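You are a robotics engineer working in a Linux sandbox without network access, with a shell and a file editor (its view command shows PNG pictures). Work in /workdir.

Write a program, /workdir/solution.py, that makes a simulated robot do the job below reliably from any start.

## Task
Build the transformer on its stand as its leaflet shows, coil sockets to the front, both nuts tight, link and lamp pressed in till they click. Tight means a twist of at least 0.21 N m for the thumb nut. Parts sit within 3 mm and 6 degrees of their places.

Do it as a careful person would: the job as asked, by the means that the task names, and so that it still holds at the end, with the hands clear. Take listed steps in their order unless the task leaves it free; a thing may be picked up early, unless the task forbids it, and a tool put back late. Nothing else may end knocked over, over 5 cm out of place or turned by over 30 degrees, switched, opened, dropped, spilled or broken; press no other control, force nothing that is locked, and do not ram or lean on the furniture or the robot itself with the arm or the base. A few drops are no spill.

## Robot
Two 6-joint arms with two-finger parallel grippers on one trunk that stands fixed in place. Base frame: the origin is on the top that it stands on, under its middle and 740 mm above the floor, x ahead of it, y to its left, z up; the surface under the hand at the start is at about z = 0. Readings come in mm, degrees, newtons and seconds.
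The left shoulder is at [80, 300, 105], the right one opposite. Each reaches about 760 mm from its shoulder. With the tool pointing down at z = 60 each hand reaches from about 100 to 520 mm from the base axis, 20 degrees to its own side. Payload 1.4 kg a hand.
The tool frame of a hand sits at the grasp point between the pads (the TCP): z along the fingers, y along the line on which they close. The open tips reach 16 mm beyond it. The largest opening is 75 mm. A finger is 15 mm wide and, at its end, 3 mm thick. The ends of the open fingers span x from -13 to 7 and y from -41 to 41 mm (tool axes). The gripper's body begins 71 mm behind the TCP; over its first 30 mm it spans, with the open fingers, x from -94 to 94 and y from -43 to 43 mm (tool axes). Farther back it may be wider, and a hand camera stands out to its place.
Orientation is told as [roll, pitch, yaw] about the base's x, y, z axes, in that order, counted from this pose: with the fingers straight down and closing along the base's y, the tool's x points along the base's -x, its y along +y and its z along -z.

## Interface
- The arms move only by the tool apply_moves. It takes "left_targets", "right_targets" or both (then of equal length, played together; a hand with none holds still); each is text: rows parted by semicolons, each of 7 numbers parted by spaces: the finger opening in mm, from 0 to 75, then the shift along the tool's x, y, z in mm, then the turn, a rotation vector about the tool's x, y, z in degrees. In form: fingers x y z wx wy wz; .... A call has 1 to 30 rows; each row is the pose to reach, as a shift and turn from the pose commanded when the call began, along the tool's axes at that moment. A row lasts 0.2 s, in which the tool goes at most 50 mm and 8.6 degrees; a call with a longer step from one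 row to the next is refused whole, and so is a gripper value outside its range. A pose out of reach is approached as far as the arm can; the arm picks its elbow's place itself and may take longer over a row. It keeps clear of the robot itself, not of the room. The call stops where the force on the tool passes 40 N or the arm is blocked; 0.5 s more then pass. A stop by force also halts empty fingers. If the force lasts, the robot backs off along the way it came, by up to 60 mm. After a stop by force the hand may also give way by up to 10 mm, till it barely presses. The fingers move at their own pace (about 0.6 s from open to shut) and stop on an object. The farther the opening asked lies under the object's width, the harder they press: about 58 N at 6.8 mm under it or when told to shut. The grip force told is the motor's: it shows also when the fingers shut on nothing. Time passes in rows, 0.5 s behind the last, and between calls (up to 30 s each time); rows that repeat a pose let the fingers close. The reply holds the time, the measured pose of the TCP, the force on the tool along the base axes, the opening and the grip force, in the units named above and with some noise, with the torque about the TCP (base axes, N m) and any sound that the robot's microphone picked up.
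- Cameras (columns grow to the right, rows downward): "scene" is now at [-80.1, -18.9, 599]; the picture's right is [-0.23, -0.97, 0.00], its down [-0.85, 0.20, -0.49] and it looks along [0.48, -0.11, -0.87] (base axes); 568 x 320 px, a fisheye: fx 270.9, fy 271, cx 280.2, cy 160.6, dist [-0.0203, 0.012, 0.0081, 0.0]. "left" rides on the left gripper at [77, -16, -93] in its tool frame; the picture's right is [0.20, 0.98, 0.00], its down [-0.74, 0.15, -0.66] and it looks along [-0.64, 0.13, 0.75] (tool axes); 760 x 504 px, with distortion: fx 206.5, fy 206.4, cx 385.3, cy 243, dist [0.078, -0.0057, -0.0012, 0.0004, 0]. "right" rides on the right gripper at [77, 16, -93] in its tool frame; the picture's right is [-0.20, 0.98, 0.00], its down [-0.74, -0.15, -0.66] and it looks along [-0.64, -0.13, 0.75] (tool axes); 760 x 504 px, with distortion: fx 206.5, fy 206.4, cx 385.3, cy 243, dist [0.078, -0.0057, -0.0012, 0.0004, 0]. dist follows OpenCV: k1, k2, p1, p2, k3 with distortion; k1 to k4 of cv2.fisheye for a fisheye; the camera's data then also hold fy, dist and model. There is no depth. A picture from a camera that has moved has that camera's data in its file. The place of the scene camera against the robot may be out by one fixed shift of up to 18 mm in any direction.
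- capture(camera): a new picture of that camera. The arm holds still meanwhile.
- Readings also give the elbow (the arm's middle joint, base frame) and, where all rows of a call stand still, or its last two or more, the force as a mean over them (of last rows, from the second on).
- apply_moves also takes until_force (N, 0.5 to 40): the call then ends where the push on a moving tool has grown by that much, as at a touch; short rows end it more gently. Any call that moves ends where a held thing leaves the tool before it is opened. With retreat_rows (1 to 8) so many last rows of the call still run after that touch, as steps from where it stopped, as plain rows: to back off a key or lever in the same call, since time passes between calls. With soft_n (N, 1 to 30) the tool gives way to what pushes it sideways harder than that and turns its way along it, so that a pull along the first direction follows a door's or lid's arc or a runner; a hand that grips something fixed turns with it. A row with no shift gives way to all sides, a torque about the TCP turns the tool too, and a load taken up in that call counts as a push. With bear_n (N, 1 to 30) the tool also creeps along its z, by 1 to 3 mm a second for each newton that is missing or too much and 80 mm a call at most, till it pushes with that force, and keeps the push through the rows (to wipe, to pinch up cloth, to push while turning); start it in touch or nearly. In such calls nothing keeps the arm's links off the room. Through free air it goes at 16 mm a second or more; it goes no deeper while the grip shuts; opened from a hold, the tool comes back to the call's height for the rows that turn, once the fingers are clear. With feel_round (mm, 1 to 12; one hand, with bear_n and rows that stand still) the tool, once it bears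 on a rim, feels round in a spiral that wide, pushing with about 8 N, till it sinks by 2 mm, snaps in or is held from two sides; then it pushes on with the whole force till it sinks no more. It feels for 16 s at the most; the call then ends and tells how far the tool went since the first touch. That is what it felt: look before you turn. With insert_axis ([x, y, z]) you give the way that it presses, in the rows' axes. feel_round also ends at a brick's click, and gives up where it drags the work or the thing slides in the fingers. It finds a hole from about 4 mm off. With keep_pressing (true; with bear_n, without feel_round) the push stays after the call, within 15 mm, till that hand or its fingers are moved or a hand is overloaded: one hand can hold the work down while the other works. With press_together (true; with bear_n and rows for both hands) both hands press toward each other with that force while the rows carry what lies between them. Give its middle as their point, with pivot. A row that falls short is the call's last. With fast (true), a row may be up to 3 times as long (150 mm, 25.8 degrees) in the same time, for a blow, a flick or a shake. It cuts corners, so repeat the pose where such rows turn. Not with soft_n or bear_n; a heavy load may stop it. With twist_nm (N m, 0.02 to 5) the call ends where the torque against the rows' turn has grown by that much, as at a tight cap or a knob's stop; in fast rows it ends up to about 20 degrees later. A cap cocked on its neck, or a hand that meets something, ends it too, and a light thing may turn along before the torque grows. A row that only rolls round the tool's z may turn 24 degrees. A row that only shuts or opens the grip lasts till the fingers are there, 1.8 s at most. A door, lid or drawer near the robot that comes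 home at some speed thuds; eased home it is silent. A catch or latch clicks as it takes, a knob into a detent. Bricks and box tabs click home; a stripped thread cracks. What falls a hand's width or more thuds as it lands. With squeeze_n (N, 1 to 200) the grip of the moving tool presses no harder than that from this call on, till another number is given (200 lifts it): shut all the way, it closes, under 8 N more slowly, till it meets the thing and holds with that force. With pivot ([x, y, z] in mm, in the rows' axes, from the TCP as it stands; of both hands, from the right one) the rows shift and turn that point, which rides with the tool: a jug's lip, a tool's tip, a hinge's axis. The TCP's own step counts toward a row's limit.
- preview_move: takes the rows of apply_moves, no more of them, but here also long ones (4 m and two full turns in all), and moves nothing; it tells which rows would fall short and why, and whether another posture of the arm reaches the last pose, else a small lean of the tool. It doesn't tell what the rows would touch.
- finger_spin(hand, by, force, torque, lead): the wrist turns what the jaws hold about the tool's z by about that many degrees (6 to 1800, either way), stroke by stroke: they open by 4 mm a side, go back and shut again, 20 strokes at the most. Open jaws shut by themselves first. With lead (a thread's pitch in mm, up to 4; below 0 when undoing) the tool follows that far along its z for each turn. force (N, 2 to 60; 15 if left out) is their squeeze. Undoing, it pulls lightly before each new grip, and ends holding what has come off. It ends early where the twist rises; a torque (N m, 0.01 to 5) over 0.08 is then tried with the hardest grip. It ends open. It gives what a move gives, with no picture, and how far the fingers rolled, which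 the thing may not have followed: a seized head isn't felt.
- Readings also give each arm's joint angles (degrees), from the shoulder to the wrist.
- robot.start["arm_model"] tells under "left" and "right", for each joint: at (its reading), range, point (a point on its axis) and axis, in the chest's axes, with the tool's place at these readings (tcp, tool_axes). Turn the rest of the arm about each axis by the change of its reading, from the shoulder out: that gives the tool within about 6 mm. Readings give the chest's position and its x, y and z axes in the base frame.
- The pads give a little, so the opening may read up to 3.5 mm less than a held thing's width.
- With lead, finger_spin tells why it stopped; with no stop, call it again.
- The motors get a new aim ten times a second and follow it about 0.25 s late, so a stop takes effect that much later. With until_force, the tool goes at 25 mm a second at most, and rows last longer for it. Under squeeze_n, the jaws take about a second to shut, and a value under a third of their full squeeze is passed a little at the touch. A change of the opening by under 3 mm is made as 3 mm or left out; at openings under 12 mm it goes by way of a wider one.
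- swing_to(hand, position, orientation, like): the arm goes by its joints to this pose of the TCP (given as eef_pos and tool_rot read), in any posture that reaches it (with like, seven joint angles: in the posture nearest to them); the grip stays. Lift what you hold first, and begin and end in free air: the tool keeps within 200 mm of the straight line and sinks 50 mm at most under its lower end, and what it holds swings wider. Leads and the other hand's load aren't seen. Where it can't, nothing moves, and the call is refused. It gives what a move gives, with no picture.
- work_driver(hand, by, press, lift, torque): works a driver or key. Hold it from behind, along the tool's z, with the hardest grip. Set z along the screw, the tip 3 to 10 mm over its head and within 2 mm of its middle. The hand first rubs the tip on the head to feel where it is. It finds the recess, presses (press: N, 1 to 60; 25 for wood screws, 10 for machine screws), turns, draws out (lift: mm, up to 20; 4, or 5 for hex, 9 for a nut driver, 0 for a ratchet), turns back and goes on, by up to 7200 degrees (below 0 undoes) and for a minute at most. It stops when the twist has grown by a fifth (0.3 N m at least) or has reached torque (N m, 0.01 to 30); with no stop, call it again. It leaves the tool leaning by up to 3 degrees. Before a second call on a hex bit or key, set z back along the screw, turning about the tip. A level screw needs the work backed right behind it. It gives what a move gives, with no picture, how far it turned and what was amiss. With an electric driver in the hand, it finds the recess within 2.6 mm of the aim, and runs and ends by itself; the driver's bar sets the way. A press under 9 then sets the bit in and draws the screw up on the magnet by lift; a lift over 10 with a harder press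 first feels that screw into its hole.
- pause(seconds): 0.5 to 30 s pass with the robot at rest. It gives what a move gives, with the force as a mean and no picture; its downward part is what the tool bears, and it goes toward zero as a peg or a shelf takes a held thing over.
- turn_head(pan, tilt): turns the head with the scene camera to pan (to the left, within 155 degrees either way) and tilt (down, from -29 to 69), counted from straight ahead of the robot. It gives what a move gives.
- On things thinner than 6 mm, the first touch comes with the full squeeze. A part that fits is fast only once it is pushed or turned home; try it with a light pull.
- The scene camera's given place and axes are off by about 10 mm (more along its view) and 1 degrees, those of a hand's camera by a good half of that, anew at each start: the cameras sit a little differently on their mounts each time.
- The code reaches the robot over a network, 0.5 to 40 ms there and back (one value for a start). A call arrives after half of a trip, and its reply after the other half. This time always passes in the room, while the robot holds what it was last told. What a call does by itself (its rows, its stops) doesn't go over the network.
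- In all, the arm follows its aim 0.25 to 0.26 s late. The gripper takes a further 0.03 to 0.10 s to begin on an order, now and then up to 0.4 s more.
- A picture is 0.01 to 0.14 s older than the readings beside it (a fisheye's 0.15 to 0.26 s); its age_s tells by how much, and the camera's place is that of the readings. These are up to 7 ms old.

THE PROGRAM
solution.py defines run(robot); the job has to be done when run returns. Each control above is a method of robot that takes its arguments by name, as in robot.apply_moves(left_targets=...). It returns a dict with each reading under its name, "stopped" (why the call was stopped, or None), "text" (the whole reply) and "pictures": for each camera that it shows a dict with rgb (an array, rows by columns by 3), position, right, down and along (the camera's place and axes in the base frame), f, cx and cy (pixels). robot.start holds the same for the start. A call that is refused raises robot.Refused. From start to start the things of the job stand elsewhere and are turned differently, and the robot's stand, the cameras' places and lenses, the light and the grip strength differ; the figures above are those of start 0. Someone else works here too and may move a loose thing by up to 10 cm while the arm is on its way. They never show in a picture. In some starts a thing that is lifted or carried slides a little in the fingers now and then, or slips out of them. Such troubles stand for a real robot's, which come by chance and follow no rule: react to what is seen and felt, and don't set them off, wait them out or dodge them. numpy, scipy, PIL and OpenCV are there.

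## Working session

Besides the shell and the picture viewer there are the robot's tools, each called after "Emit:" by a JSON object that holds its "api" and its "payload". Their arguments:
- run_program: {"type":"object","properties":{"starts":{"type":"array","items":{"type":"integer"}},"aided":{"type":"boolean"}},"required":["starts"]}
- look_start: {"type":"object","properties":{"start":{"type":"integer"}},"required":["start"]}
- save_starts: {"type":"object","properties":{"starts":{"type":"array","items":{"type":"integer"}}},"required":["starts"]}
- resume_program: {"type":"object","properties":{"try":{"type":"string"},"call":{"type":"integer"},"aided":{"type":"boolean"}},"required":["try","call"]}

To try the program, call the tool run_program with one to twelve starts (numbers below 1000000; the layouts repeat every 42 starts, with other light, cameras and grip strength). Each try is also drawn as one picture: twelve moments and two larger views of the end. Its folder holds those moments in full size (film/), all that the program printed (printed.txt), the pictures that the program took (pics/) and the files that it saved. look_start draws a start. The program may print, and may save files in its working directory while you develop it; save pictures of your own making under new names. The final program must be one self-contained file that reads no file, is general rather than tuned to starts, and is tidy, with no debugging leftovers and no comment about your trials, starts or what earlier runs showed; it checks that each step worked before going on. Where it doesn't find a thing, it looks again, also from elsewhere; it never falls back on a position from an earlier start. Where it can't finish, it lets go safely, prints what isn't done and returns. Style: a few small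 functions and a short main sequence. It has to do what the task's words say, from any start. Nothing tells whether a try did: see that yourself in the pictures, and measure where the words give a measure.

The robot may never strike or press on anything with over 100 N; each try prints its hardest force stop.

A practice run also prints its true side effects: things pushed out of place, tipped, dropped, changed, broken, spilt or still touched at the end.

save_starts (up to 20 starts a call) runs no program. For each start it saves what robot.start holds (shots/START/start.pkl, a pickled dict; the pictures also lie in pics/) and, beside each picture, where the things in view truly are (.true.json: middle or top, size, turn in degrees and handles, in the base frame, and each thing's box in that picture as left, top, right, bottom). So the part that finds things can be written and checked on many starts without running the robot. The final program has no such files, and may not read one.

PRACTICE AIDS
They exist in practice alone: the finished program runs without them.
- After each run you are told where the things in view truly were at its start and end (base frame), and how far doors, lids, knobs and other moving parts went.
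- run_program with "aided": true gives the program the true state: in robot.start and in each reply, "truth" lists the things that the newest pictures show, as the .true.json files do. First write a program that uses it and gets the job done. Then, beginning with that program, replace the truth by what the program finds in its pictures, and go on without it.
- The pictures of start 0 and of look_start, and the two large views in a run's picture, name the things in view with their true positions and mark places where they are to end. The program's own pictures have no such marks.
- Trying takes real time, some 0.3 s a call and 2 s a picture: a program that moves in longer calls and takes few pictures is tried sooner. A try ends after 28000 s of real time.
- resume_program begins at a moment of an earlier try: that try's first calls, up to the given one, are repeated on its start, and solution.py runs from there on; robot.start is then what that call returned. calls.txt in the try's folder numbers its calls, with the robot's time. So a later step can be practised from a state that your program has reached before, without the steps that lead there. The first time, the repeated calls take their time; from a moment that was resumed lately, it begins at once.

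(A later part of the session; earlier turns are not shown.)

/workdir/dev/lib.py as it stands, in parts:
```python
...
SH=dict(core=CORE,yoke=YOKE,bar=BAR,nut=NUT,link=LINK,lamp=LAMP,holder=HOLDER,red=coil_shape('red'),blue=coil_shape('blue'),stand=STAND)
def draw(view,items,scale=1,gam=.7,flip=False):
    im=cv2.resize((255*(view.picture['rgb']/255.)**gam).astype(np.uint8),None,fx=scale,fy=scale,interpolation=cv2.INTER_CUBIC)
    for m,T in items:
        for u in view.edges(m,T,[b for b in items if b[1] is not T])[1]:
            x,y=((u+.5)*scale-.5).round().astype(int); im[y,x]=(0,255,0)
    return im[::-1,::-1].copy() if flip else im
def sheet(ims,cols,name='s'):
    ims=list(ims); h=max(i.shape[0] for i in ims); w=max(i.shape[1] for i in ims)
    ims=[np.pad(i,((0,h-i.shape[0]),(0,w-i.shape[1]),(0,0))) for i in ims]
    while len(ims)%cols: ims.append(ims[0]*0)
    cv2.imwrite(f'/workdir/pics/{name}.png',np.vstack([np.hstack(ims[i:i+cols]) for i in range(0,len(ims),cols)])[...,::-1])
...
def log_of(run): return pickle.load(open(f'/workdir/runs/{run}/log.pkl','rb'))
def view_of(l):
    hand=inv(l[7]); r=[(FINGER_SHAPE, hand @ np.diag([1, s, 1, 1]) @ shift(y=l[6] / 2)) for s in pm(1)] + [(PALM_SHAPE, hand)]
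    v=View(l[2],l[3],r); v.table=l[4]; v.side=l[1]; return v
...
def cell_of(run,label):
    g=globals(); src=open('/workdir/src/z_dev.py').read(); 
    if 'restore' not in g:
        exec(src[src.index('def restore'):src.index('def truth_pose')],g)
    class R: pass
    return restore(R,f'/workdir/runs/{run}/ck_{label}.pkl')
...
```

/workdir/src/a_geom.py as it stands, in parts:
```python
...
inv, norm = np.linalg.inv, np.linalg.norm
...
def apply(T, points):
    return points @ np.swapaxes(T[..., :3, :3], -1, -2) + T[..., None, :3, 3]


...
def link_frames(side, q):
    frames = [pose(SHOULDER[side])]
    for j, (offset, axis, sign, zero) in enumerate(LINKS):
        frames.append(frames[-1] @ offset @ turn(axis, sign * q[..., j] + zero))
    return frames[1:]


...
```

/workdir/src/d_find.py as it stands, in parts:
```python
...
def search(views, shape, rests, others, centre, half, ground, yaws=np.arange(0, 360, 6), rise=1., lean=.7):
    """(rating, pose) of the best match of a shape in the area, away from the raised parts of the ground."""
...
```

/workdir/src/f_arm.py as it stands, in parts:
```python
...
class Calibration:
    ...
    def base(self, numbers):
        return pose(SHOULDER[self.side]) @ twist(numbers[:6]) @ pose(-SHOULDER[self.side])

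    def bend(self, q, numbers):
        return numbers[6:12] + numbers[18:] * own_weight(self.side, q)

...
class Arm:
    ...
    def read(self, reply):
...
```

```bash
cd /workdir; export OMP_NUM_THREADS=1 OPENBLAS_NUM_THREADS=1; cat > dev/z1.py <<'E'
exec(open('/workdir/dev/lib.py').read())
import re
for s in (36,11,40,7,4,15,18,3):
    L=log_of(f'020_start{s}'); n=0; print('==',s)
    for i,l in enumerate(L):
        if l[0]=='said' and 'as far as' in str(l[1]):
            m=[x for x in L[:i] if x[0]=='move' and x[1] in l[1][0][:6]][-1]
            nx=[x for x in L[i:] if x[0]=='move' and x[1] in l[1][0][:6]][:1]
            print(re.search(r'\(row.*',l[1][0]).group(0)[:90]); print('   want',m[2].round(1),'cmd',m[3].round(1),'tool',m[7][:3,3].round(),'z',m[7][:3,2].round(2),'load',m[10], [x[0] for x in L[i-4:i]])
            n+=1
            if n>4: break
E
python dev/z1.py
```

```text
== 36
(row 2: the arm would meet the robot's body; short by 9.0 mm and 2.0 degrees)
   want [ 25.6 -36.8 147.5  27.9  19.5  17.7] cmd [ 25.7 -36.4 147.7  27.7  19.7  17.9] tool [ 301. -252.   82.] z [ 0.69 -0.01 -0.72] load 0.0 ['move', 'press', 'press', 'press']
(row 2: the arm would meet the robot's body; short by 6.0 mm and 1.0 degrees)
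   want [ 25.8 -36.8 147.6  27.7  19.8  17.7] cmd [ 26.2 -35.8 148.   28.6  19.7  18.1] tool [ 302. -251.   82.] z [ 0.7  -0.01 -0.71] load 0.0 ['move', 'press', 'press', 'press']
(row 2: the arm would meet the robot's body; short by 5.0 mm and 1.0 degrees)
   want [ 25.6 -36.9 147.6  27.8  19.6  17.7] cmd [ 26.  -35.6 148.3  29.6  19.2  18.1] tool [ 301. -251.   81.] z [ 0.7  -0.01 -0.72] load 0.0 ['move', 'press', 'press', 'press']
(row 2: the arm would meet the robot's body; short by 5.0 mm and 1.0 degrees)
   want [ 25.6 -36.6 147.5  27.8  19.5  17.5] cmd [ 25.9 -35.2 148.1  30.5  19.3  17.8] tool [ 302. -252.   82.] z [ 0.7  -0.01 -0.71] load 0.0 ['move', 'press', 'press', 'press']
== 11
(row 1: the arm would meet the robot's body; short by 6.0 mm and 1.0 degrees)
   want [  32.3  -35.6  136.4   81.4   -6.9 -102.3] cmd [  32.7  -36.   136.8   81.7   -7.1 -102.6] tool [ 179. -255.   87.] z [-0.09  0.09 -0.99] load 0.0 ['move', 'move', 'look', 'track']
(row 2: joint 4 at its end (1 is at the shoulder); short by 8.0 mm and 0.0 degrees)
   want [  32.3  -35.6  136.4   81.4   -6.9 -102.3] cmd [  32.7  -36.   136.8   81.7   -7.1 -102.6] tool [ 179. -255.   87.] z [-0.09  0.09 -0.99] load 0.0 ['look', 'track', 'said', 'mishap']
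(row 3: the arm would meet the robot's body; short by 8.0 mm and 0.0 degrees)
   want [  32.4  -35.7  136.5   81.4   -6.9 -102.5] cmd [  32.1  -35.3  136.8   81.2   -6.6 -102.8] tool [ 177. -254.   94.] z [-0.1   0.09 -0.99] load 0.0 ['plan', 'move', 'look', 'track']
(row 1: joint 4 at its end (1 is at the shoulder); short by 4.0 mm and 0.0 degrees)
   want [  32.4  -35.7  136.5   81.4   -6.9 -102.5] cmd [  32.1  -35.3  136.8   81.2   -6.6 -102.8] tool [ 177. -254.   94.] z [-0.1   0.09 -0.99] load 0.0 ['look', 'track', 'said', 'mishap']
== 40
(row 1: the arm can't take that pose from this posture; short by 0.0 mm and 3.0 degrees)
   want [37.4  4.1 97.2 56.5  3.4  7.3] cmd [37.5  4.1 97.3 56.5  3.7  7.7] tool [324. -89. 139.] z [ 0.35  0.19 -0.92] load 0.0 ['move', 'stroke', 'move', 'stroke']
(row 3: the arm would meet the other arm; short by 22.0 mm and 3.0 degrees)
   want [-82.2  61.   32.3  76.4 -52.3  99.1] cmd [-81.9  61.4  32.   76.6 -52.3  99.4] tool [ 279. -202.  132.] z [ 0.79  0.01 -0.62] load 0.0 ['move', 'mishap', 'move', 'suits']
(row 1: the arm would meet the other arm; short by 23.0 mm and 1.0 degrees)
   want [-82.2  61.   32.3  76.4 -52.3  99.1] cmd [-81.9  61.4  32.   76.6 -52.3  99.4] tool [ 279. -202.  132.] z [ 0.79  0.01 -0.62] load 0.0 ['suits', 'said', 'mishap', 'suits']
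(row 1: the arm would meet the other arm; short by 36.0 mm and 3.0 degrees)
   want [-82.2  61.   32.3  76.4 -52.3  99.1] cmd [-81.9  61.4  32.   76.6 -52.3  99.4] tool [ 279. -202.  132.] z [ 0.79  0.01 -0.62] load 0.0 ['suits', 'said', 'mishap', 'suits']
== 7
(row 2: the arm would meet the robot's body; short by 5.0 mm and 1.0 degrees)
   want [ 33.9 -54.  161.7  15.2  30.6  20.3] cmd [ 34.4 -53.6 162.3  14.3  31.   20.6] tool [ 286. -250.   78.] z [ 0.86  0.01 -0.5 ] load 0.0 ['lower', 'inserted', 'move', 'press']
(row 2: the arm would meet the robot's body; short by 4.0 mm and 1.0 degrees)
   want [ 34.1 -54.2 162.1  14.5  31.   20. ] cmd [ 34.4 -53.5 162.9  14.4  31.2  20.1] tool [ 285. -250.   78.] z [ 0.87  0.   -0.5 ] load 0.0 ['lower', 'inserted', 'move', 'press']
(row 1: the arm would meet the robot's body; short by 9.0 mm and 2.0 degrees)
   want [ 29.5 -45.5 154.   22.4  24.7  21.2] cmd [ 29.6 -45.1 155.1  22.7  24.8  21.2] tool [ 286. -250.   81.] z [ 0.78  0.   -0.63] load 0.0 ['inserted', 'move', 'press', 'press']
== 4
(row 1: the arm can't take that pose from this posture; short by 0.0 mm and 4.0 degrees)
   want [ 32.   -9.1 112.3  47.8   8.2  14.7] cmd [ 32.2  -8.9 112.   48.    8.3  14.9] tool [ 337. -163.  135.] z [ 0.49  0.13 -0.86] load 0.0 ['move', 'stroke', 'move', 'stroke']
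(row 1: the arm can't take that pose from this posture; short by 0.0 mm and 3.0 degrees)
   want [47.8 18.  80.9 57.9 -0.3  1.8] cmd [46.8 19.3 78.7 58.4  0.3  5.4] tool [346.  -9. 135.] z [ 0.29  0.29 -0.91] load 0.0 ['stroke', 'move', 'move', 'stroke']
(row 1: the arm can't take that pose from this posture; short by 0.0 mm and 3.0 degrees)
   want [47.8 18.  80.9 57.9 -0.2  1.8] cmd [46.9 19.9 77.3 60.   0.9  7.9] tool [347.  -8. 137.] z [ 0.3   0.3  -0.91] load 0.0 ['stroke', 'move', 'move', 'stroke']
== 15
(row 5: joint 4 at its end (1 is at the shoulder); short by 4.0 mm and 3.0 degrees)
   want [-52.2  32.7  66.3  57.8  15.6  32.8] cmd [-51.7  32.4  66.1  56.5  15.6  32.5] tool [330. -89. 106.] z [ 0.01 -0.44 -0.9 ] load 2.6487000000000003 ['settle', 'grip', 'look', 'miss']
== 18
(row 1: the arm can't take that pose from this posture; short by 0.0 mm and 3.0 degrees)
   want [ 35.2   4.7  96.9  57.3  -9.  -25.6] cmd [ 35.5   4.   97.5  56.8  -8.7 -25.4] tool [345. -92. 135.] z [ 0.19  0.34 -0.92] load 0.0 ['move', 'stroke', 'move', 'stroke']
(row 2: the arm would meet the robot's body; short by 7.0 mm and 2.0 degrees)
   want [ 39.1 -38.7 153.8  17.6  31.2  22.8] cmd [ 42.  -37.1 153.6  18.9  35.4  27.7] tool [ 302. -199.   77.] z [ 0.81 -0.01 -0.58] load 0.0 ['inserted', 'move', 'press', 'press']
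(row 2: the arm would meet the robot's body; short by 7.0 mm and 2.0 degrees)
   want [ 39.8 -39.  154.4  17.   32.1  23. ] cmd [ 42.9 -37.3 154.6  19.2  36.1  28.4] tool [ 301. -199.   77.] z [ 0.82 -0.02 -0.57] load 0.0 ['inserted', 'move', 'press', 'press']
(row 2: the arm would meet the robot's body; short by 7.0 mm and 1.0 degrees)
   want [ 40.5 -39.3 154.9  16.3  33.1  23.2] cmd [ 43.2 -37.3 155.3  19.7  36.5  28.2] tool [ 301. -199.   77.] z [ 0.83 -0.01 -0.56] load 0.0 ['inserted', 'move', 'press', 'press']
(row 2: the arm would meet the robot's body; short by 8.0 mm and 2.0 degrees)
   want [ 40.7 -39.5 155.1  16.2  33.5  23.2] cmd [ 42.9 -37.  155.8  20.3  35.8  28. ] tool [ 301. -199.   77.] z [ 0.83 -0.02 -0.56] load 0.0 ['inserted', 'move', 'press', 'press']
== 3
(row 1: the arm can't take that pose from this posture; short by 0.0 mm and 3.0 degrees)
   want [ 45.7  12.7  89.7  49.2  -7.6 -14.6] cmd [ 46.5  12.   89.9  49.3  -7.3 -13.9] tool [357.  10. 136.] z [ 0.24  0.45 -0.86] load 0.0 ['move', 'stroke', 'move', 'stroke']
(row 1: the arm can't take that pose from this posture; short by 0.0 mm and 3.0 degrees)
   want [ 46.1  12.5  90.   48.8  -5.7 -11.2] cmd [47.2 11.7 90.1 48.8 -4.  -7.3] tool [357.  11. 137.] z [ 0.26  0.43 -0.86] load 0.0 ['move', 'stroke', 'move', 'stroke']
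(row 1: the arm can't take that pose from this posture; short by 0.0 mm and 3.0 degrees)
   want [ 46.1  12.5  90.   48.8  -5.7 -11.2] cmd [47.6 11.  91.2 47.6 -2.4 -4.3] tool [357.  11. 137.] z [ 0.27  0.44 -0.86] load 0.0 ['move', 'stroke', 'move', 'stroke']
(row 1: the arm can't take that pose from this posture; short by 0.0 mm and 3.0 degrees)
   want [ 46.2  12.5  90.   48.8  -5.7 -11.2] cmd [47.7 11.  91.  47.5 -1.1 -0.9] tool [357.  11. 136.] z [ 0.27  0.43 -0.86] load 0.0 ['move', 'stroke', 'move', 'stroke']
```

View /workdir/runs/020_start36/film.png

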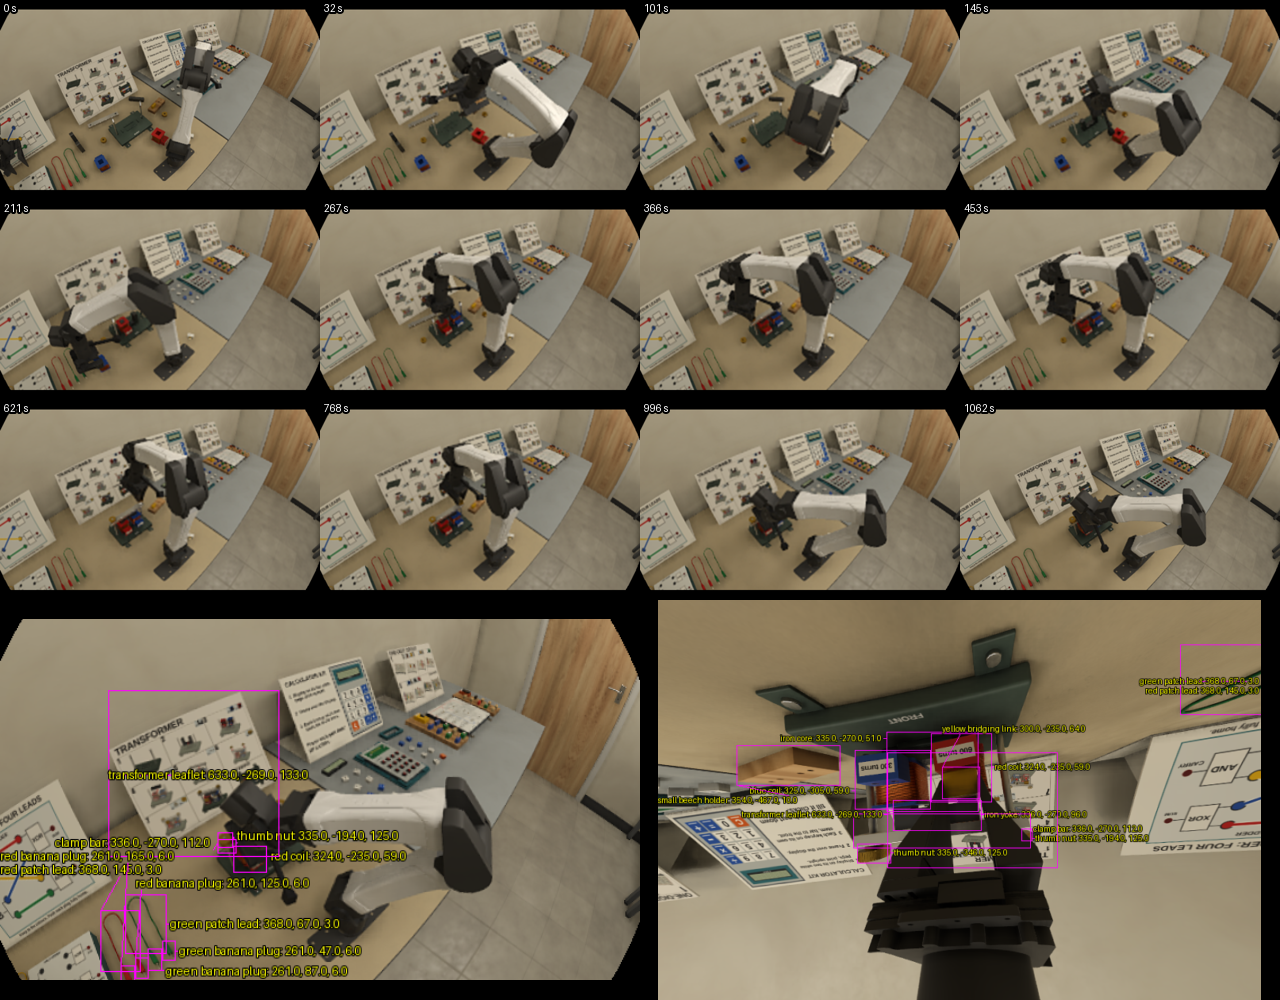

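```bash
cd /workdir; export OMP_NUM_THREADS=1 OPENBLAS_NUM_THREADS=1; cat > dev/z2.py <<'E'
exec(open('/workdir/dev/lib.py').read())
run,which,b,a=sys.argv[1],int(sys.argv[2]),int(sys.argv[3]),int(sys.argv[4])
L=log_of(run); idx=[i for i,l in enumerate(L) if l[0]=='mishap']
i=idx[which]
for l in L[i-b:i+a]:
    if l[0]=='move': print('mv',l[1][0],'want',l[2].round(1),'cmd-q',(l[3]-l[4]).round(1),'want-q',(l[2]-l[4]).round(1),l[7][:3,3].round(1),l[9][l[1]+'_contact_force'],l[9][l[1]+'_width'])
    elif l[0]=='look': print('look',round(l[9],2))
    else: print(*[str(x)[:170] for x in l])
E
python dev/z2.py 020_start3 5 8 22; grep -c . runs/020_start3/calls.txt
```

```text
mv r want [ 44.4  14.1  87.7  51.5 -12.7 -23.8] cmd-q [-0.1 -0.   0.  -0.1 -0.   0. ] want-q [-0.1 -0.   0.  -0.1 -0.   0. ] [357.4  10.1 136.4] [3.1, 1.2, 0.8] 27.2
mv r want [ 44.9  13.3  88.9  50.4 -10.9 -20.7] cmd-q [ 1.  -1.2  0.8 -0.4  1.1  2.5] want-q [ 0.1 -0.5  0.6 -0.5  0.8  1.8] [357.4  10.1 136.4] [3.6, 1.5, 1.6] 27.2
stroke 9.428571428571443 0.22 [ 0.48  0.87 -0.47 -0.13 -0.11  1.79] 27.2 False
mv r want [ 45.3  13.   89.3  49.8  -9.3 -17.6] cmd-q [ 1.1 -1.   0.3  0.1  1.5  3.6] want-q [ 0.2 -0.2  0.1  0.1  1.1  2.9] [357.5  10.4 136.1] [3.2, -0.1, -0.3] 27.2
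stroke 12.428571428571443 0.42 [ 0.89  1.22 -0.7   0.12 -0.57  2.85] 27.2 False
mv r want [ 45.7  12.7  89.7  49.2  -7.6 -14.6] cmd-q [ 1.  -0.7 -0.2  0.6  1.4  3.8] want-q [ 0.2  0.1 -0.4  0.6  1.   3.1] [357.3  10.5 136.2] [5.9, 2.1, 1.8] 27.2
stroke 15.428571428571443 0.45 [ 0.97  1.31 -0.55  0.33 -0.84  3.01] 27.2 False
said ["right hand out of reach, approached as far as the arm can: row 1 (row 1: the arm can't take that pose from this posture; short by 0.0 mm and 3.0 degrees)"]
mishap the right arm was stopped: out of reach
mv r want [ 45.4  13.1  82.6  55.6  -8.8 -17.8] cmd-q [ 0.3  0.1 -0.3  0.1  0.9  3.3] want-q [ 0.6 -0.3  0.  -0.2  0.9  3.6] [360.9   8.2 164.2] [-3.3, -2.3, -4.0] 40.0
mv r want [ 43.7  15.   81.9  57.8 -15.8 -30.4] cmd-q [ 0.4 -0.1 -0.3  0.1  1.2  3.2] want-q [ 0.5 -0.3  0.  -0.1  0.6  1.9] [360.1   7.8 155. ] [-2.7, -2.9, -3.0] 40.0
look 0.62
mv r want [ 43.7  14.9  83.4  56.4 -15.8 -30.4] cmd-q [ 1.1 -1.1  0.5 -0.6  1.3  3.9] want-q [ 0.1 -0.3  0.1 -0.1  0.2  0.6] [358.3   8.8 149.4] [6.1, 3.4, 2.1] 40.0
settle 0 [ 0.66 -0.19 -1.49]
mv r want [ 43.7  14.7  86.8  53.1 -15.8 -30.4] cmd-q [ 1.1 -1.   0.5 -0.7  1.5  4.2] want-q [ 0.   0.1  0.  -0.2  0.2  0.3] [356.9   8.8 137.2] [3.0, 1.9, 2.3] 40.0
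settle 0 [-0.78 -0.2   0.42]
mv r want [ 44.5  13.7  88.3  51.1 -12.5 -23.7] cmd-q [ 1.1 -0.9  0.4 -0.5  1.6  3.9] want-q [ 0.1  0.1 -0.1  0.2  0.2 -0.2] [357.1   9.5 137.3] [0.2, -1.7, -0.8] 40.0
stroke 6.428571428571443 0.0 [ 0.11  0.42  0.52  0.27  0.09 -0.18] 40.0 True
mv r want [ 44.4  13.6  88.4  50.9 -12.6 -23.5] cmd-q [-0.   0.1 -0.3  0.4 -0.  -0.1] want-q [-0.   0.1 -0.3  0.4 -0.  -0.1] [357.2   9.9 137.2] [3.4, 2.6, 0.5] 27.6
mv r want [ 44.4  13.6  88.4  50.9 -12.6 -23.5] cmd-q [-0.1  0.1 -0.2  0.3 -0.2 -0. ] want-q [-0.1  0.1 -0.2  0.3 -0.2 -0. ] [357.3   9.8 137.1] [2.8, 1.3, -0.6] 39.6
mv r want [ 45.3  12.9  89.4  49.7  -9.  -17.2] cmd-q [ 1.1 -0.7  0.   0.2  1.7  3.9] want-q [-0.   0.2 -0.4  0.8  0.2 -0. ] [356.7  11.  136.8] [4.4, 3.3, 2.3] 39.6
stroke 12.857142857142872 -0.04 [ 0.14  1.7  -0.01  0.52 -0.16  0.11] 39.6 True
mv r want [ 45.4  12.8  89.8  48.9  -9.2 -17.2] cmd-q [-0.1 -0.1  0.1 -0.1 -0.4 -0.2] want-q [-0.1 -0.1  0.1 -0.1 -0.4 -0.2] [356.9  10.7 136.5] [2.1, 1.4, 0.5] 27.2
mv r want [ 45.7  12.7  89.7  49.2  -7.4 -14.2] cmd-q [ 1.2 -0.8 -0.3  0.9  2.6  6.1] want-q [ 0.2 -0.1 -0.1  0.3  0.9  2.2] [357.   10.6 136.6] [4.0, 2.6, 0.6] 27.2
stroke 15.857142857142872 0.36 [ 0.63  1.34 -0.13  0.28 -0.44  2.21] 27.2 False
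mv r want [ 46.1  12.5  90.   48.8  -5.7 -11.2] cmd-q [ 1.3 -0.9  0.2  0.2  2.9  6.8] want-q [ 0.2 -0.1  0.   0.2  1.2  2.9] [356.8  10.7 136.7] [7.6, 5.0, 2.9] 27.2
stroke 18.857142857142872 0.57 [ 0.61  1.33 -0.04  0.22 -0.48  2.86] 27.2 False
said ["right hand out of reach, approached as far as the arm can: row 1 (row 1: the arm can't take that pose from this posture; short by 0.0 mm and 3.0 degrees)"]
mishap the right arm was stopped: out of reach
mv r want [ 45.8  13.1  82.6  55.5  -7.1 -14.2] cmd-q [ 0.7 -0.3 -0.1 -0.1  2.8  6.5] want-q [ 1.  -0.7  0.2 -0.4  2.8  6.8] [360.8   9.1 163.1] [-4.5, -4.2, -4.2] 40.0
1022
```

```bash
cd /workdir; export OMP_NUM_THREADS=1 OPENBLAS_NUM_THREADS=1; python dev/z2.py 020_start3 9 12 3; echo; python dev/z2.py 020_start15 0 14 14; echo; python dev/z2.py 020_start0 1 16 2
```

```text
stroke 15.857142857142872 0.29 [ 0.94  2.37  1.26  1.32 -0.82  1.12] 27.2 False
mv r want [ 46.1  12.5  90.   48.8  -5.7 -11.2] cmd-q [ 1.9 -1.2  0.7 -0.5  6.9 16.3] want-q [ 0.1  0.9 -1.4  2.   1.   2.6] [357.2  11.4 138. ] [1.5, -2.7, -1.0] 27.0
stroke 18.857142857142872 0.57 [ 1.06  2.46  1.38  1.39 -1.14  2.62] 27.0 False
mv r want [ 46.1  12.5  90.   48.8  -5.7 -11.2] cmd-q [ 0.1  0.9 -1.4  2.   0.4 -0. ] want-q [ 0.1  0.9 -1.4  2.   0.4 -0. ] [356.5  11.6 137.7] [1.6, 1.3, 0.7] 40.0
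mv r want [ 46.   11.7  86.7  51.4  -6.1 -11.2] cmd-q [ 1.1 -1.8  0.6 -0.6  5.9 13.1] want-q [-0.   0.4 -0.8  1.3  0.5 -0.3] [356.1  14.1 157.3] [0.9, 1.0, -1.4] 40.0
tight left nut 0.45 6 0.57
plan link 26.0 right 0 [  0.     1.    -0.     0.87  -0.    -0.5  -12.56   0.    33.25] 0.0 True
mv r want [-32.1 -13.3 141.2  49.8 -29.6  94.1] cmd-q [ -8.1 -19.7  20.6  -1.9  -0.9   6.3] want-q [ -7.8 -20.1  20.3  -1.6  -0.7   5.7] [ 391.5 -304.4   68.2] [0.0, 1.2, 1.5] 40.0
look 0.56
track link 0.65 30 0.79 [-0.   -0.02 -0.33 -0.71  0.1  -0.03]
mv r want [-32.3  -9.8 144.1  44.1 -29.6  93. ] cmd-q [ -9.4 -25.   19.6   6.6   0.5   4.8] want-q [-2.8 -8.5  3.   8.2  1.2 -0.3] [ 349.7 -304.6   30.4] [3.1, -1.9, 2.6] 40.0
mv r want [-32.3  -9.8 144.1  44.1 -29.6  93. ] cmd-q [ -9.9 -27.3  18.   11.4   1.4   3.7] want-q [-1.  -4.  -1.   5.9  0.6 -0.7] [ 327.1 -301.2   28.5] [3.0, -0.2, 2.0] 40.0
mishap something is in the right hand's way
mv r want [-31.2 -10.2 140.7  46.9 -30.2  93.7] cmd-q [ -7.2 -20.   19.8  -1.9   0.1   5.5] want-q [ -7.5 -19.6  20.1  -2.1   0.1   5.2] [ 400.6 -301.1   61.3] [-0.2, 0.1, -1.9] 40.0
plan link 25.0 right 0 [  0.     1.    -0.     0.87  -0.    -0.5  -12.56   0.    33.25] 0.0 True

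lower 2.7 0 [-0.16  0.6   2.7 ]
mv l want [-50.7  27.8  75.5  50.9  18.2  33.6] cmd-q [ 0.1 -0.2 -0.5 -0.7  0.9  0.3] want-q [-0.   0.2  0.1  0.2  0.   0. ] [330.9 -79.6 104.2] [0.8, -1.0, -0.5] 19.6
lower -2.0 0 [ 1.17 -1.05  0.69]
mv l want [-50.7  27.8  73.9  52.5  18.2  33.6] cmd-q [ 0.1 -0.8 -0.9 -1.   0.7  0.2] want-q [ 0.   0.1  0.5 -0.5  0.1 -0. ] [329.9 -78.2 111. ] [-4.0, 4.2, -5.9] 19.6
grip 0.5 [ 7.9   0.05 -5.03  0.03 -3.5   0.29]
look 0.58
miss [-0.47  8.4   6.68 -0.33  8.32  4.21]
mv l want [-52.2  32.7  66.3  57.8  15.6  32.8] cmd-q [-0.1 -0.3 -0.8 -0.9  0.  -0.3] want-q [ 0.1  0.1  0.1 -0.2 -0.3 -0.2] [328.9 -88.7 106.9] [-6.6, 8.4, -5.5] 19.6
mv l want [-52.2  32.7  66.3  57.8  15.6  32.8] cmd-q [ 0.6 -0.2 -0.1 -1.3  0.  -0.1] want-q [ 0.1  0.1  0.1  0.1 -0.1  0.1] [329.7 -88.7 106.5] [-3.0, 2.4, -1.9] 19.6
settle 1 [-0.29 -0.87  1.09 -0.28 -0.87  0.95]
grip 0.57 [  4.02  -0.46   2.35  -0.24 -40.36  -0.49]
look 0.57
miss [ -0.45  -7.78   6.55  -0.51 -17.42 -19.5 ]
said ['left hand out of reach, approached as far as the arm can: row 5 (row 5: joint 4 at its end (1 is at the shoulder); short by 4.0 mm and 3.0 degrees)']
mishap the left arm was stopped: out of reach
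suits inf
mv l want [-52.2   5.5 116.4  57.2  14.7 -85.9] cmd-q [ -3.2  -3.4  -7.1  30.3 -14.5   0.3] want-q [ -2.9  -3.3  -6.3  30.1 -16.1   0.6] [192.3 -50.   60.7] [-0.2, 0.5, -1.8] 19.6
grip 0.26 [-0.  0. -0.  0.  0. -0.]
look 0.62
mv l want [-52.1   8.5 122.1  48.2  14.8 -85.8] cmd-q [ -3.4  -2.3  -3.1  34.4 -19.2  -3.8] want-q [-0.8  0.4  2.1 10.1 -7.3 -4. ] [181.7 -25.4  50.9] [1.4, -1.3, 5.6] 19.6
mv l want [-52.1   8.5 122.1  48.2  14.8 -85.8] cmd-q [ -2.7  -1.2  -0.8  38.9 -20.8  -5.7] want-q [ 0.6  1.2  2.7  6.4 -3.1 -2.7] [177.3 -16.5  48.7] [1.2, -2.6, 11.6] 19.6
mishap something is in the left hand's way
mv l want [-52.7   5.1 114.7  48.8  18.  -83. ] cmd-q [ -3.3  -3.1  -9.2  31.3 -13.4   3.9] want-q [ -3.7  -2.2  -8.4  31.7 -14.8   3.8] [209.4 -72.   85.3] [-0.7, -0.9, -5.2] 19.6
suits inf
mv l want [-19.1  19.6  99.3  65.7  13.1 -64. ] cmd-q [  1.2  -8.2  -3.5  23.4 -26.8   0.7] want-q [  1.3  -7.8  -1.7  18.4 -25.7  -0.1] [347.2  44.3  53.1] [-2.1, 1.3, 7.8] 19.6
grip 0.29 [-0.  0. -0.  0.  0. -0.]
look 0.61
mv l want [-19.4  22.3 104.8  57.6  13.1 -64. ] cmd-q [  1.8  -7.7  -2.1  30.5 -39.1  -1.8] want-q [  1.6  -0.3   0.4  10.7 -17.5  -2. ] [341.6  62.8  50.9] [3.1, -3.8, 14.7] 19.6

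mv r want [  0.7 -19.9 144.6  32.7  -6.5 -21.6] cmd-q [ 0.   0.3 -0.   0.  -0.1 -0.3] want-q [ 0.   0.3 -0.   0.  -0.1 -0.3] [ 267.2 -297.    24.4] [0.3, -0.2, 0.1] 27.0
mv r want [  0.7 -22.4 139.3  40.2  -6.4 -21.4] cmd-q [-0.4  0.1 -0.4 -0.   0.2  0.2] want-q [ 0.3  1.  -0.4  0.1 -0.1 -0. ] [ 266.5 -298.3   54. ] [-3.7, 1.8, -2.6] 27.0
look 0.58
track lamp 0.66 96 0.61 [-0.53 -1.6   0.75 -0.01 -0.25  0.09]
plan lamp 26.0 right 0 [  0.     1.     0.     0.92   0.    -0.38 -11.55   0.    27.28] 0.0 True
mv r want [ 32.7  -5.8 131.   57.2  24.7 -80.3] cmd-q [ 0.1  0.3  0.4 -0.4  0.5 -0.1] want-q [-0.2 -0.1  0.  -0.1  0.3 -0.4] [ 280.5 -282.6   63.6] [-0.4, -0.5, 1.2] 39.9
look 0.71
track lamp 0.75 96 0.56 [ 0.25 -1.1  -0.69 -1.65  0.2  -0.06]
mv r want [ 32.8  -4.4 135.2  51.   25.  -81.9] cmd-q [-0.6  0.4  0.4 -0.5  0.4 -0.4] want-q [-0.1  0.1  0.  -0.2 -0.1  0.2] [ 281.6 -284.7   43.7] [-0.4, 1.8, 2.2] 39.9
settle 0 [-0.19 -0.05  0.51]
look 0.63
track lamp 0.73 94 0.48 [ 0.04 -0.01 -0.13 -0.14  0.02 -0.04]
said ['the right forearm leant on something, up to 7 N']
mv r want [ 32.9  -1.6 138.5  44.9  25.  -81.9] cmd-q [-0.3  1.3  1.1 -0.1  0.  -0. ] want-q [-0.   0.9  0.7  0.4  0.2 -0.1] [ 287.5 -280.5   25.8] [0.5, -0.4, 4.2] 39.9
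said ['the right forearm leant on something, up to 10 N']
mv r want [ 32.9  -1.6 138.5  44.9  25.  -81.9] cmd-q [-0.3  2.   1.4  1.5  0.4 -0.1] want-q [-0.   0.9  0.4  1.2 -0.1  0.4] [ 288.7 -280.6   25. ] [0.6, -0.3, 5.1] 39.9
mishap something is in the right hand's way
said ['the right forearm leant on something, up to 9 N']
```

```bash
cd /workdir; free -m; nproc; dmesg 2>/dev/null | tail -5; ls -la --time-style=full-iso runs/020_start*/printed.txt runs/020_start*/log.pkl | cut -c24-; du -sh runs; df -h /workdir | tail -1
```

```text
               total        used        free      shared  buff/cache   available
Mem:            3984         359        2194          13        1664        3624
Swap:              0           0           0
2
t 135364254 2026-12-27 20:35:40.778955814 +0000 runs/020_start0/log.pkl
t       683 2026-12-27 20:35:40.566955824 +0000 runs/020_start0/printed.txt
t  27729897 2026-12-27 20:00:14.711051294 +0000 runs/020_start11/log.pkl
t       482 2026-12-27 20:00:14.607051298 +0000 runs/020_start11/printed.txt
t  64931323 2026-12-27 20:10:21.643024037 +0000 runs/020_start15/log.pkl
t       514 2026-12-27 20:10:21.563024041 +0000 runs/020_start15/printed.txt
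t         0 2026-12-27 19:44:50.019710097 +0000 runs/020_start16/printed.txt
t 158320287 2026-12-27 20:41:47.690939337 +0000 runs/020_start18/log.pkl
t       937 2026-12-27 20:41:47.414939349 +0000 runs/020_start18/printed.txt
t 144768766 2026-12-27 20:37:01.278952199 +0000 runs/020_start3/log.pkl
t      1248 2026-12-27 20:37:01.018952211 +0000 runs/020_start3/printed.txt
t  94609541 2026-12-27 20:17:56.287003619 +0000 runs/020_start36/log.pkl
t       682 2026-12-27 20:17:56.176035042 +0000 runs/020_start36/printed.txt
t 146719029 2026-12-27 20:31:07.558968084 +0000 runs/020_start4/log.pkl
t      1108 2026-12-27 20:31:07.334968094 +0000 runs/020_start4/printed.txt
t 100395301 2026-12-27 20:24:19.126986427 +0000 runs/020_start40/log.pkl
t       714 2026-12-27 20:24:19.002986432 +0000 runs/020_start40/printed.txt
t 141976548 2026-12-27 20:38:44.870947547 +0000 runs/020_start5/log.pkl
t       628 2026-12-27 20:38:44.706947554 +0000 runs/020_start5/printed.txt
t 119114690 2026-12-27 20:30:38.386969394 +0000 runs/020_start7/log.pkl
t       778 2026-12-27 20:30:38.218969402 +0000 runs/020_start7/printed.txt
t 114350341 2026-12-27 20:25:11.138984091 +0000 runs/020_start9/log.pkl
t       512 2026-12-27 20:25:10.942984100 +0000 runs/020_start9/printed.txt
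5.0G	runs
/dev/vda        252G  6.6G   75G   9% /
```

```bash
cd /workdir; export OMP_NUM_THREADS=1 OPENBLAS_NUM_THREADS=1; cat > dev/z3.py <<'E'
exec(open('/workdir/dev/lib.py').read())
for run in sys.argv[1:]:
    L=log_of(run); print(run)
    for i,l in enumerate(L):
        if l[0] in('tight','seated','mishap'):
            m=[x for x in L[:i] if x[0]=='move' and (x[2]!=x[3]).any()][-1]
            print('  ',l[0],l[1][:20],m[1][0],'sag',m[5].round(1))
E
python dev/z3.py 020_start9 020_start5 020_start0; grep -h "^said" runs/020_start*/notes.txt | sed 's/[0-9.]\+/N/g' | cut -c1-150 | sort | uniq -c | sort -rn | head -30
```

```text
020_start9
   seated core l sag [ 0.1 -0.5 -0.3 -0.2 -0.3 -0.1]
   seated red coil r sag [-0.2 -0.4 -0.1  0.2  0.1  0.2]
   mishap the right arm was st r sag [-0.1 -0.4 -0.   0.1  0.2  0.3]
   seated blue coil r sag [ 0.   0.3 -0.   0.1  0.2 -0.1]
   seated yoke r sag [ 0.1 -0.1 -0.1  0.3 -0.  -0.2]
   seated clamp bar r sag [ 0.1 -0.  -0.1  0.1  0.1  0.1]
   mishap the right arm was st r sag [-0.   0.6 -0.3  0.1 -0.1  0.3]
   tight right nut r sag [ 0.5  0.1 -0.1 -0.1  0.2  0.3]
   tight left nut l sag [ 1.5  0.8  0.1 -1.   0.3  0.7]
   tight right nut r sag [ 0.2 -0.2  0.2 -0.3  0.   0.2]
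   tight left nut l sag [ 1.5  1.1 -0.4 -0.3  0.3  0.5]
   tight right nut r sag [ 0.2 -0.1  0.3 -0.3  0.2  0.2]
   tight left nut l sag [ 1.3  0.7  0.2 -1.  -0.1  0.7]
   seated link r sag [ 0.2  0.1 -0.2  0.5  0.3  0.7]
   seated lamp r sag [ 0.4  0.   0.1  0.1 -0.1  0. ]
020_start5
   seated core l sag [ 0.2 -0.8 -0.1 -0.4 -0.2 -0. ]
   seated red coil r sag [-0.1  0.1 -0.  -0.2  0.3 -0.1]
   seated blue coil r sag [-0.1 -0.   0.3  0.2  0.1 -0.1]
   seated yoke r sag [-0.1 -0.2  0.2 -0.   0.1  0.1]
   seated clamp bar r sag [-0.  -0.2  0.1 -0.4  0.   0.1]
   tight right nut r sag [ 0.  -0.2  0.2  0.   0.1  0. ]
   tight left nut r sag [ 0.   0.  -0.1 -0.1  0.   0. ]
   tight right nut r sag [-0.1 -0.  -0.1  0.1  0.1  0.2]
   tight left nut r sag [ 0.1 -0.2  0.1 -0.2  0.1  0.2]
   tight right nut r sag [ 0.  -0.2  0.2 -0.   0.1  0.1]
   tight left nut r sag [ 0.1 -0.1  0.1 -0.2  0.2  0.2]
   seated link r sag [-0.1 -0.   0.1 -0.2  0.1  0.3]
   mishap the lamp is not wher r sag [-0.  -0.1  0.2 -0.6  0.4  0. ]
   mishap the lamp is nowhere  r sag [ 0.   0.1  0.  -0.   0.1  0.1]
   mishap the lamp is nowhere  l sag [ 0.  -0.   0.1 -0.1 -0.   0.1]
   mishap the lamp is nowhere  l sag [-0. -0.  0. -0. -0.  0.]
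020_start0
   seated core l sag [ 0.2 -0.1 -0.2 -0.4 -0.4 -0.3]
   mishap the red coil does no l sag [ 0.1  0.6 -0.5  0.  -0.  -0.1]
   seated red coil l sag [ 0.1  0.1 -0.5  0.1 -0.3 -0.1]
   seated blue coil r sag [-0.3 -0.2  0.1 -0.1 -0.1 -0.2]
   seated yoke r sag [-0.2 -0.2 -0.3  0.4 -0.2  0.1]
   seated clamp bar r sag [-0.2 -0.2  0.  -0.  -0.1 -0.1]
   tight right nut r sag [-0.2 -0.1 -0.3  0.  -0.   0.2]
   tight left nut r sag [-0.1 -0.  -0.3  0.  -0.  -0.2]
   tight right nut r sag [-0.2  0.  -0.3  0.1  0.  -0. ]
   tight left nut r sag [-0.2 -0.3  0.1 -0.3  0.   0.2]
   tight right nut r sag [-0.2 -0.2  0.   0.1  0.1 -0.1]
   tight left nut r sag [-0.2 -0.4  0.3 -0.3  0.1  0. ]
   seated link r sag [-0.2  0.  -0.2 -0.3  0.4 -0.2]
   mishap something is in the  r sag [-0.3  0.7  0.6  0.1  0.3 -0.3]
   mishap something is in the  r sag [-0.2  0.8  0.7  0.1  0.2 -0.1]
   mishap something is in the  r sag [-0.4  0.9  0.5  0.3  0.  -0. ]
   mishap something is in the  r sag [-0.3  1.1  0.6  0.1  0.1 -0.2]
     13 said ["right hand out of reach, approached as far as the arm can: row N (row N: the arm would meet the robot's body; short by N mm and N degrees)"]
     11 said ['the right forearm leant on something, up to N N']
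      9 said ["right hand out of reach, approached as far as the arm can: row N (row N: the arm can't take that pose from this posture; short by N mm and N de
      8 said ['heard: snap']
      6 said ['stopped in row N (right hand): the held thing left the tool; the commanded pose is now the measured one']
      3 said ['left hand out of reach, approached as far as the arm can: row N (row N: the arm would meet the other arm; short by N mm and N degrees)']
      2 said ['stopped in row N (left hand): the held thing left the tool; the commanded pose is now the measured one']
      2 said ['right hand out of reach, approached as far as the arm can: row N (row N: joint N at its end (N is at the shoulder); short by N mm and N degrees
      1 said ['left hand out of reach, approached as far as the arm can: row N (row N: joint N at its end (N is at the shoulder); short by N mm and N degrees)
```

```bash
cd /workdir; export OMP_NUM_THREADS=1 OPENBLAS_NUM_THREADS=1; cat > dev/z4.py <<'E'
exec(open('/workdir/dev/lib.py').read())
run=sys.argv[1]; L=log_of(run); looks=[l for l in L if l[0]=='look']; ims=[]
for k in map(int,sys.argv[2:]):
    l=looks[k]; v=view_of(l)
    name={'core':'core','red coil':'red','blue coil':'blue','yoke':'yoke','clamp bar':'bar','left nut':'nut','right nut':'nut'}
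    items=[(SH[name.get(n,n)],T) for n,T in l[12]]
    if l[11]: items.append((SH[name.get(l[11][0],l[11][0])],l[3]@inv(l[7])@inv(l[11][1])))
    ims.append(draw(v,items))
sheet(ims,2)
E
grep -n -B12 -A3 "leant" runs/020_start0/notes.txt | cut -c1-150 | head -40; ls runs/020_start0/film
```

```text
712-settle 0 [-0.04  0.56 -0.96]
713-lower 7.1 0 [0.03 0.54 7.07]
714-lower 1.1 0 [-0.89 -0.57  0.02]
715-lower -2.0 0 [-0.17 -0.62 -0.51]
716-look 107 right 0.58 680 fix [ 0.23  0.4  -0.3 ]
717-track lamp 0.66 96 0.61 [-0.53 -1.6   0.75 -0.01 -0.25  0.09]
718-plan lamp 26.0 right 0 [  0.     1.     0.     0.92   0.    -0.38 -11.55   0.    27.28] 0.0 True
719-look 108 right 0.71 30 fix [0. 0. 0.]
720-track lamp 0.75 96 0.56 [ 0.25 -1.1  -0.69 -1.65  0.2  -0.06]
721-settle 0 [-0.19 -0.05  0.51]
722-look 109 right 0.63 30 fix [0. 0. 0.]
723-track lamp 0.73 94 0.48 [ 0.04 -0.01 -0.13 -0.14  0.02 -0.04]
724:said ['the right forearm leant on something, up to 7 N']
725:said ['the right forearm leant on something, up to 10 N']
726-mishap something is in the right hand's way
727-ck mishap901 901
728:said ['the right forearm leant on something, up to 9 N']
729-plan lamp 26.0 right 0 [  0.     1.     0.     0.92   0.    -0.38 -11.55   0.    27.28] 0.0 True
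730-look 110 right 0.75 34 fix [0. 0. 0.]
731-track lamp 0.77 105 0.52 [ 0.2  -5.14 -0.05  0.93  0.17 -0.07]
732-settle 0 [-0.69 -0.65 -0.19]
733-look 111 right 0.65 27 fix [0. 0. 0.]
734-track lamp 0.76 98 0.47 [ 0.04 -0.06 -0.11 -0.25 -0.04 -0.03]
735:said ['the right forearm leant on something, up to 8 N']
736:said ['the right forearm leant on something, up to 11 N']
737-mishap something is in the right hand's way
738-ck mishap908 908
739:said ['the right forearm leant on something, up to 10 N']
740-plan lamp 26.0 right 0 [  0.     1.     0.     0.92   0.    -0.38 -11.55   0.    27.28] 0.0 True
741-look 112 right 0.79 34 fix [0. 0. 0.]
742-track lamp 0.72 99 0.55 [ 0.13 -4.95 -0.32  1.17  0.1  -0.02]
743-settle 0 [-0.17 -0.38  0.05]
744-look 113 right 0.80 25 fix [0. 0. 0.]
745-track lamp 0.73 94 0.48 [ 0.08  0.2  -0.26  0.1   0.05 -0.03]
746:said ['the right forearm leant on something, up to 9 N']
747:said ['the right forearm leant on something, up to 12 N']
748-mishap something is in the right hand's way
749-ck mishap915 915
750:said ['the right forearm leant on something, up to 12 N']
751-plan lamp 26.0 right 0 [  0.     1.     0.     0.92   0.    -0.38 -11.55   0.    27.28] 0.0 True
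00_0s.png
01_52s.png
02_109s.png
03_238s.png
04_336s.png
05_462s.png
06_571s.png
07_788s.png
08_1088s.png
09_1339s.png
10_1565s.png
11_1752s.png
```

View /workdir/runs/020_start0/film.png

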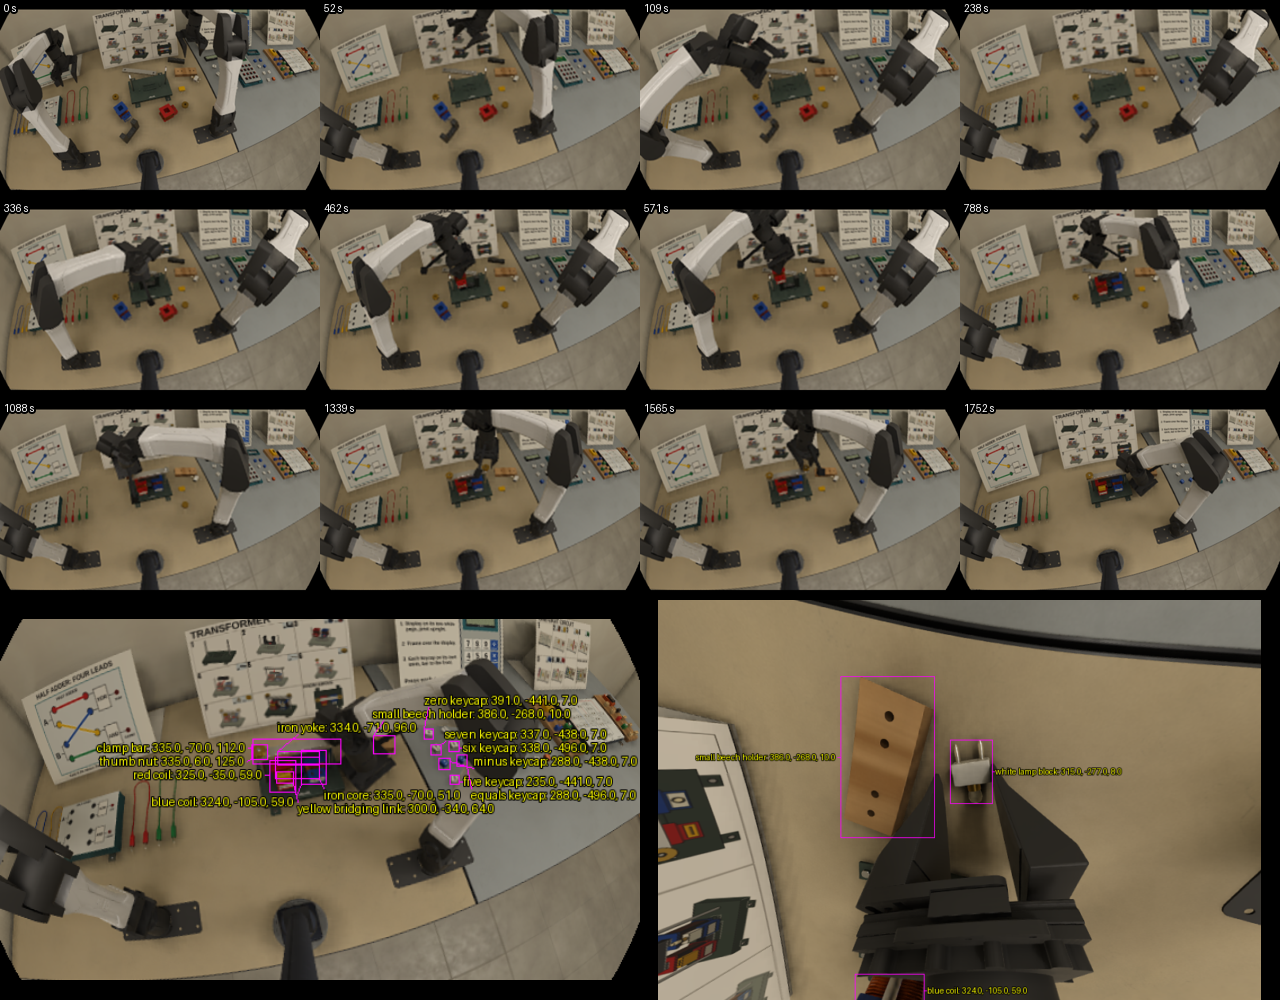

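```bash
cd /workdir; export OMP_NUM_THREADS=1 OPENBLAS_NUM_THREADS=1; cat > dev/z5.py <<'E'
exec(open('/workdir/dev/lib.py').read())
run='020_start0'; L=log_of(run); cell=cell_of(run,'mishap901'); arm=cell.arms['right']
for i,l in enumerate(L):
    if l[0]=='said' and 'leant' in l[1][0]:
        m=[x for x in L[i:] if x[0]=='move'][0]; q=m[4]; n=arm.model.numbers
        F=[arm.model.base(n)@f for f in link_frames('right',q+arm.model.bend(q,n))]
        nut=apply(cell.stand.pose,np.array([[0,-76,133.]]))
        print(l[1],q.round(1)); 
        for k in (2,3,4,5): print('   link',k,F[k][:3,3].round(),'nut top in link',apply(inv(F[k]),nut).round())
        print('   in tool',apply(inv(m[7]),nut).round())
        break
E
python dev/z5.py; python - <<'E'
import cv2,glob,numpy as np
ims=[cv2.imread(f) for f in ['/workdir/runs/020_start0/film/11_1752s.png','/workdir/runs/020_start0/film/08_1088s.png','/workdir/runs/020_start0/film/07_788s.png','/workdir/runs/020_start0/film/02_109s.png']]
print(ims[0].shape)
h,w=ims[0].shape[:2]
cr=[cv2.resize(i[int(h*y0):int(h*y0)+h//2,int(w*x0):int(w*x0)+w//3],None,fx=3.2,fy=3.2,interpolation=cv2.INTER_CUBIC) for i,(x0,y0) in zip(ims,[(.42,.1),(.25,.05),(.35,0),(.25,0.05)])]
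cv2.imwrite('/workdir/pics/s.png',(255*(np.vstack([np.hstack(cr[:2]),np.hstack(cr[2:])])/255.)**.6).astype(np.uint8))
E
```

```text
['the right forearm leant on something, up to 7 N'] [ 32.9  -2.5 137.7  44.4  24.8 -81.8]
   link 2 [  56. -302.  368.] nut top in link [[381. -11.  51.]]
   link 3 [ 238. -186.  236.] nut top in link [[  91.  -11. -102.]]
   link 4 [ 238. -188.  162.] nut top in link [[ 91.   0. -30.]]
   link 5 [ 238. -188.  162.] nut top in link [[ 14. -90. -30.]]
   in tool [[ -58.  -90. -136.]]
(400, 640, 3)
```

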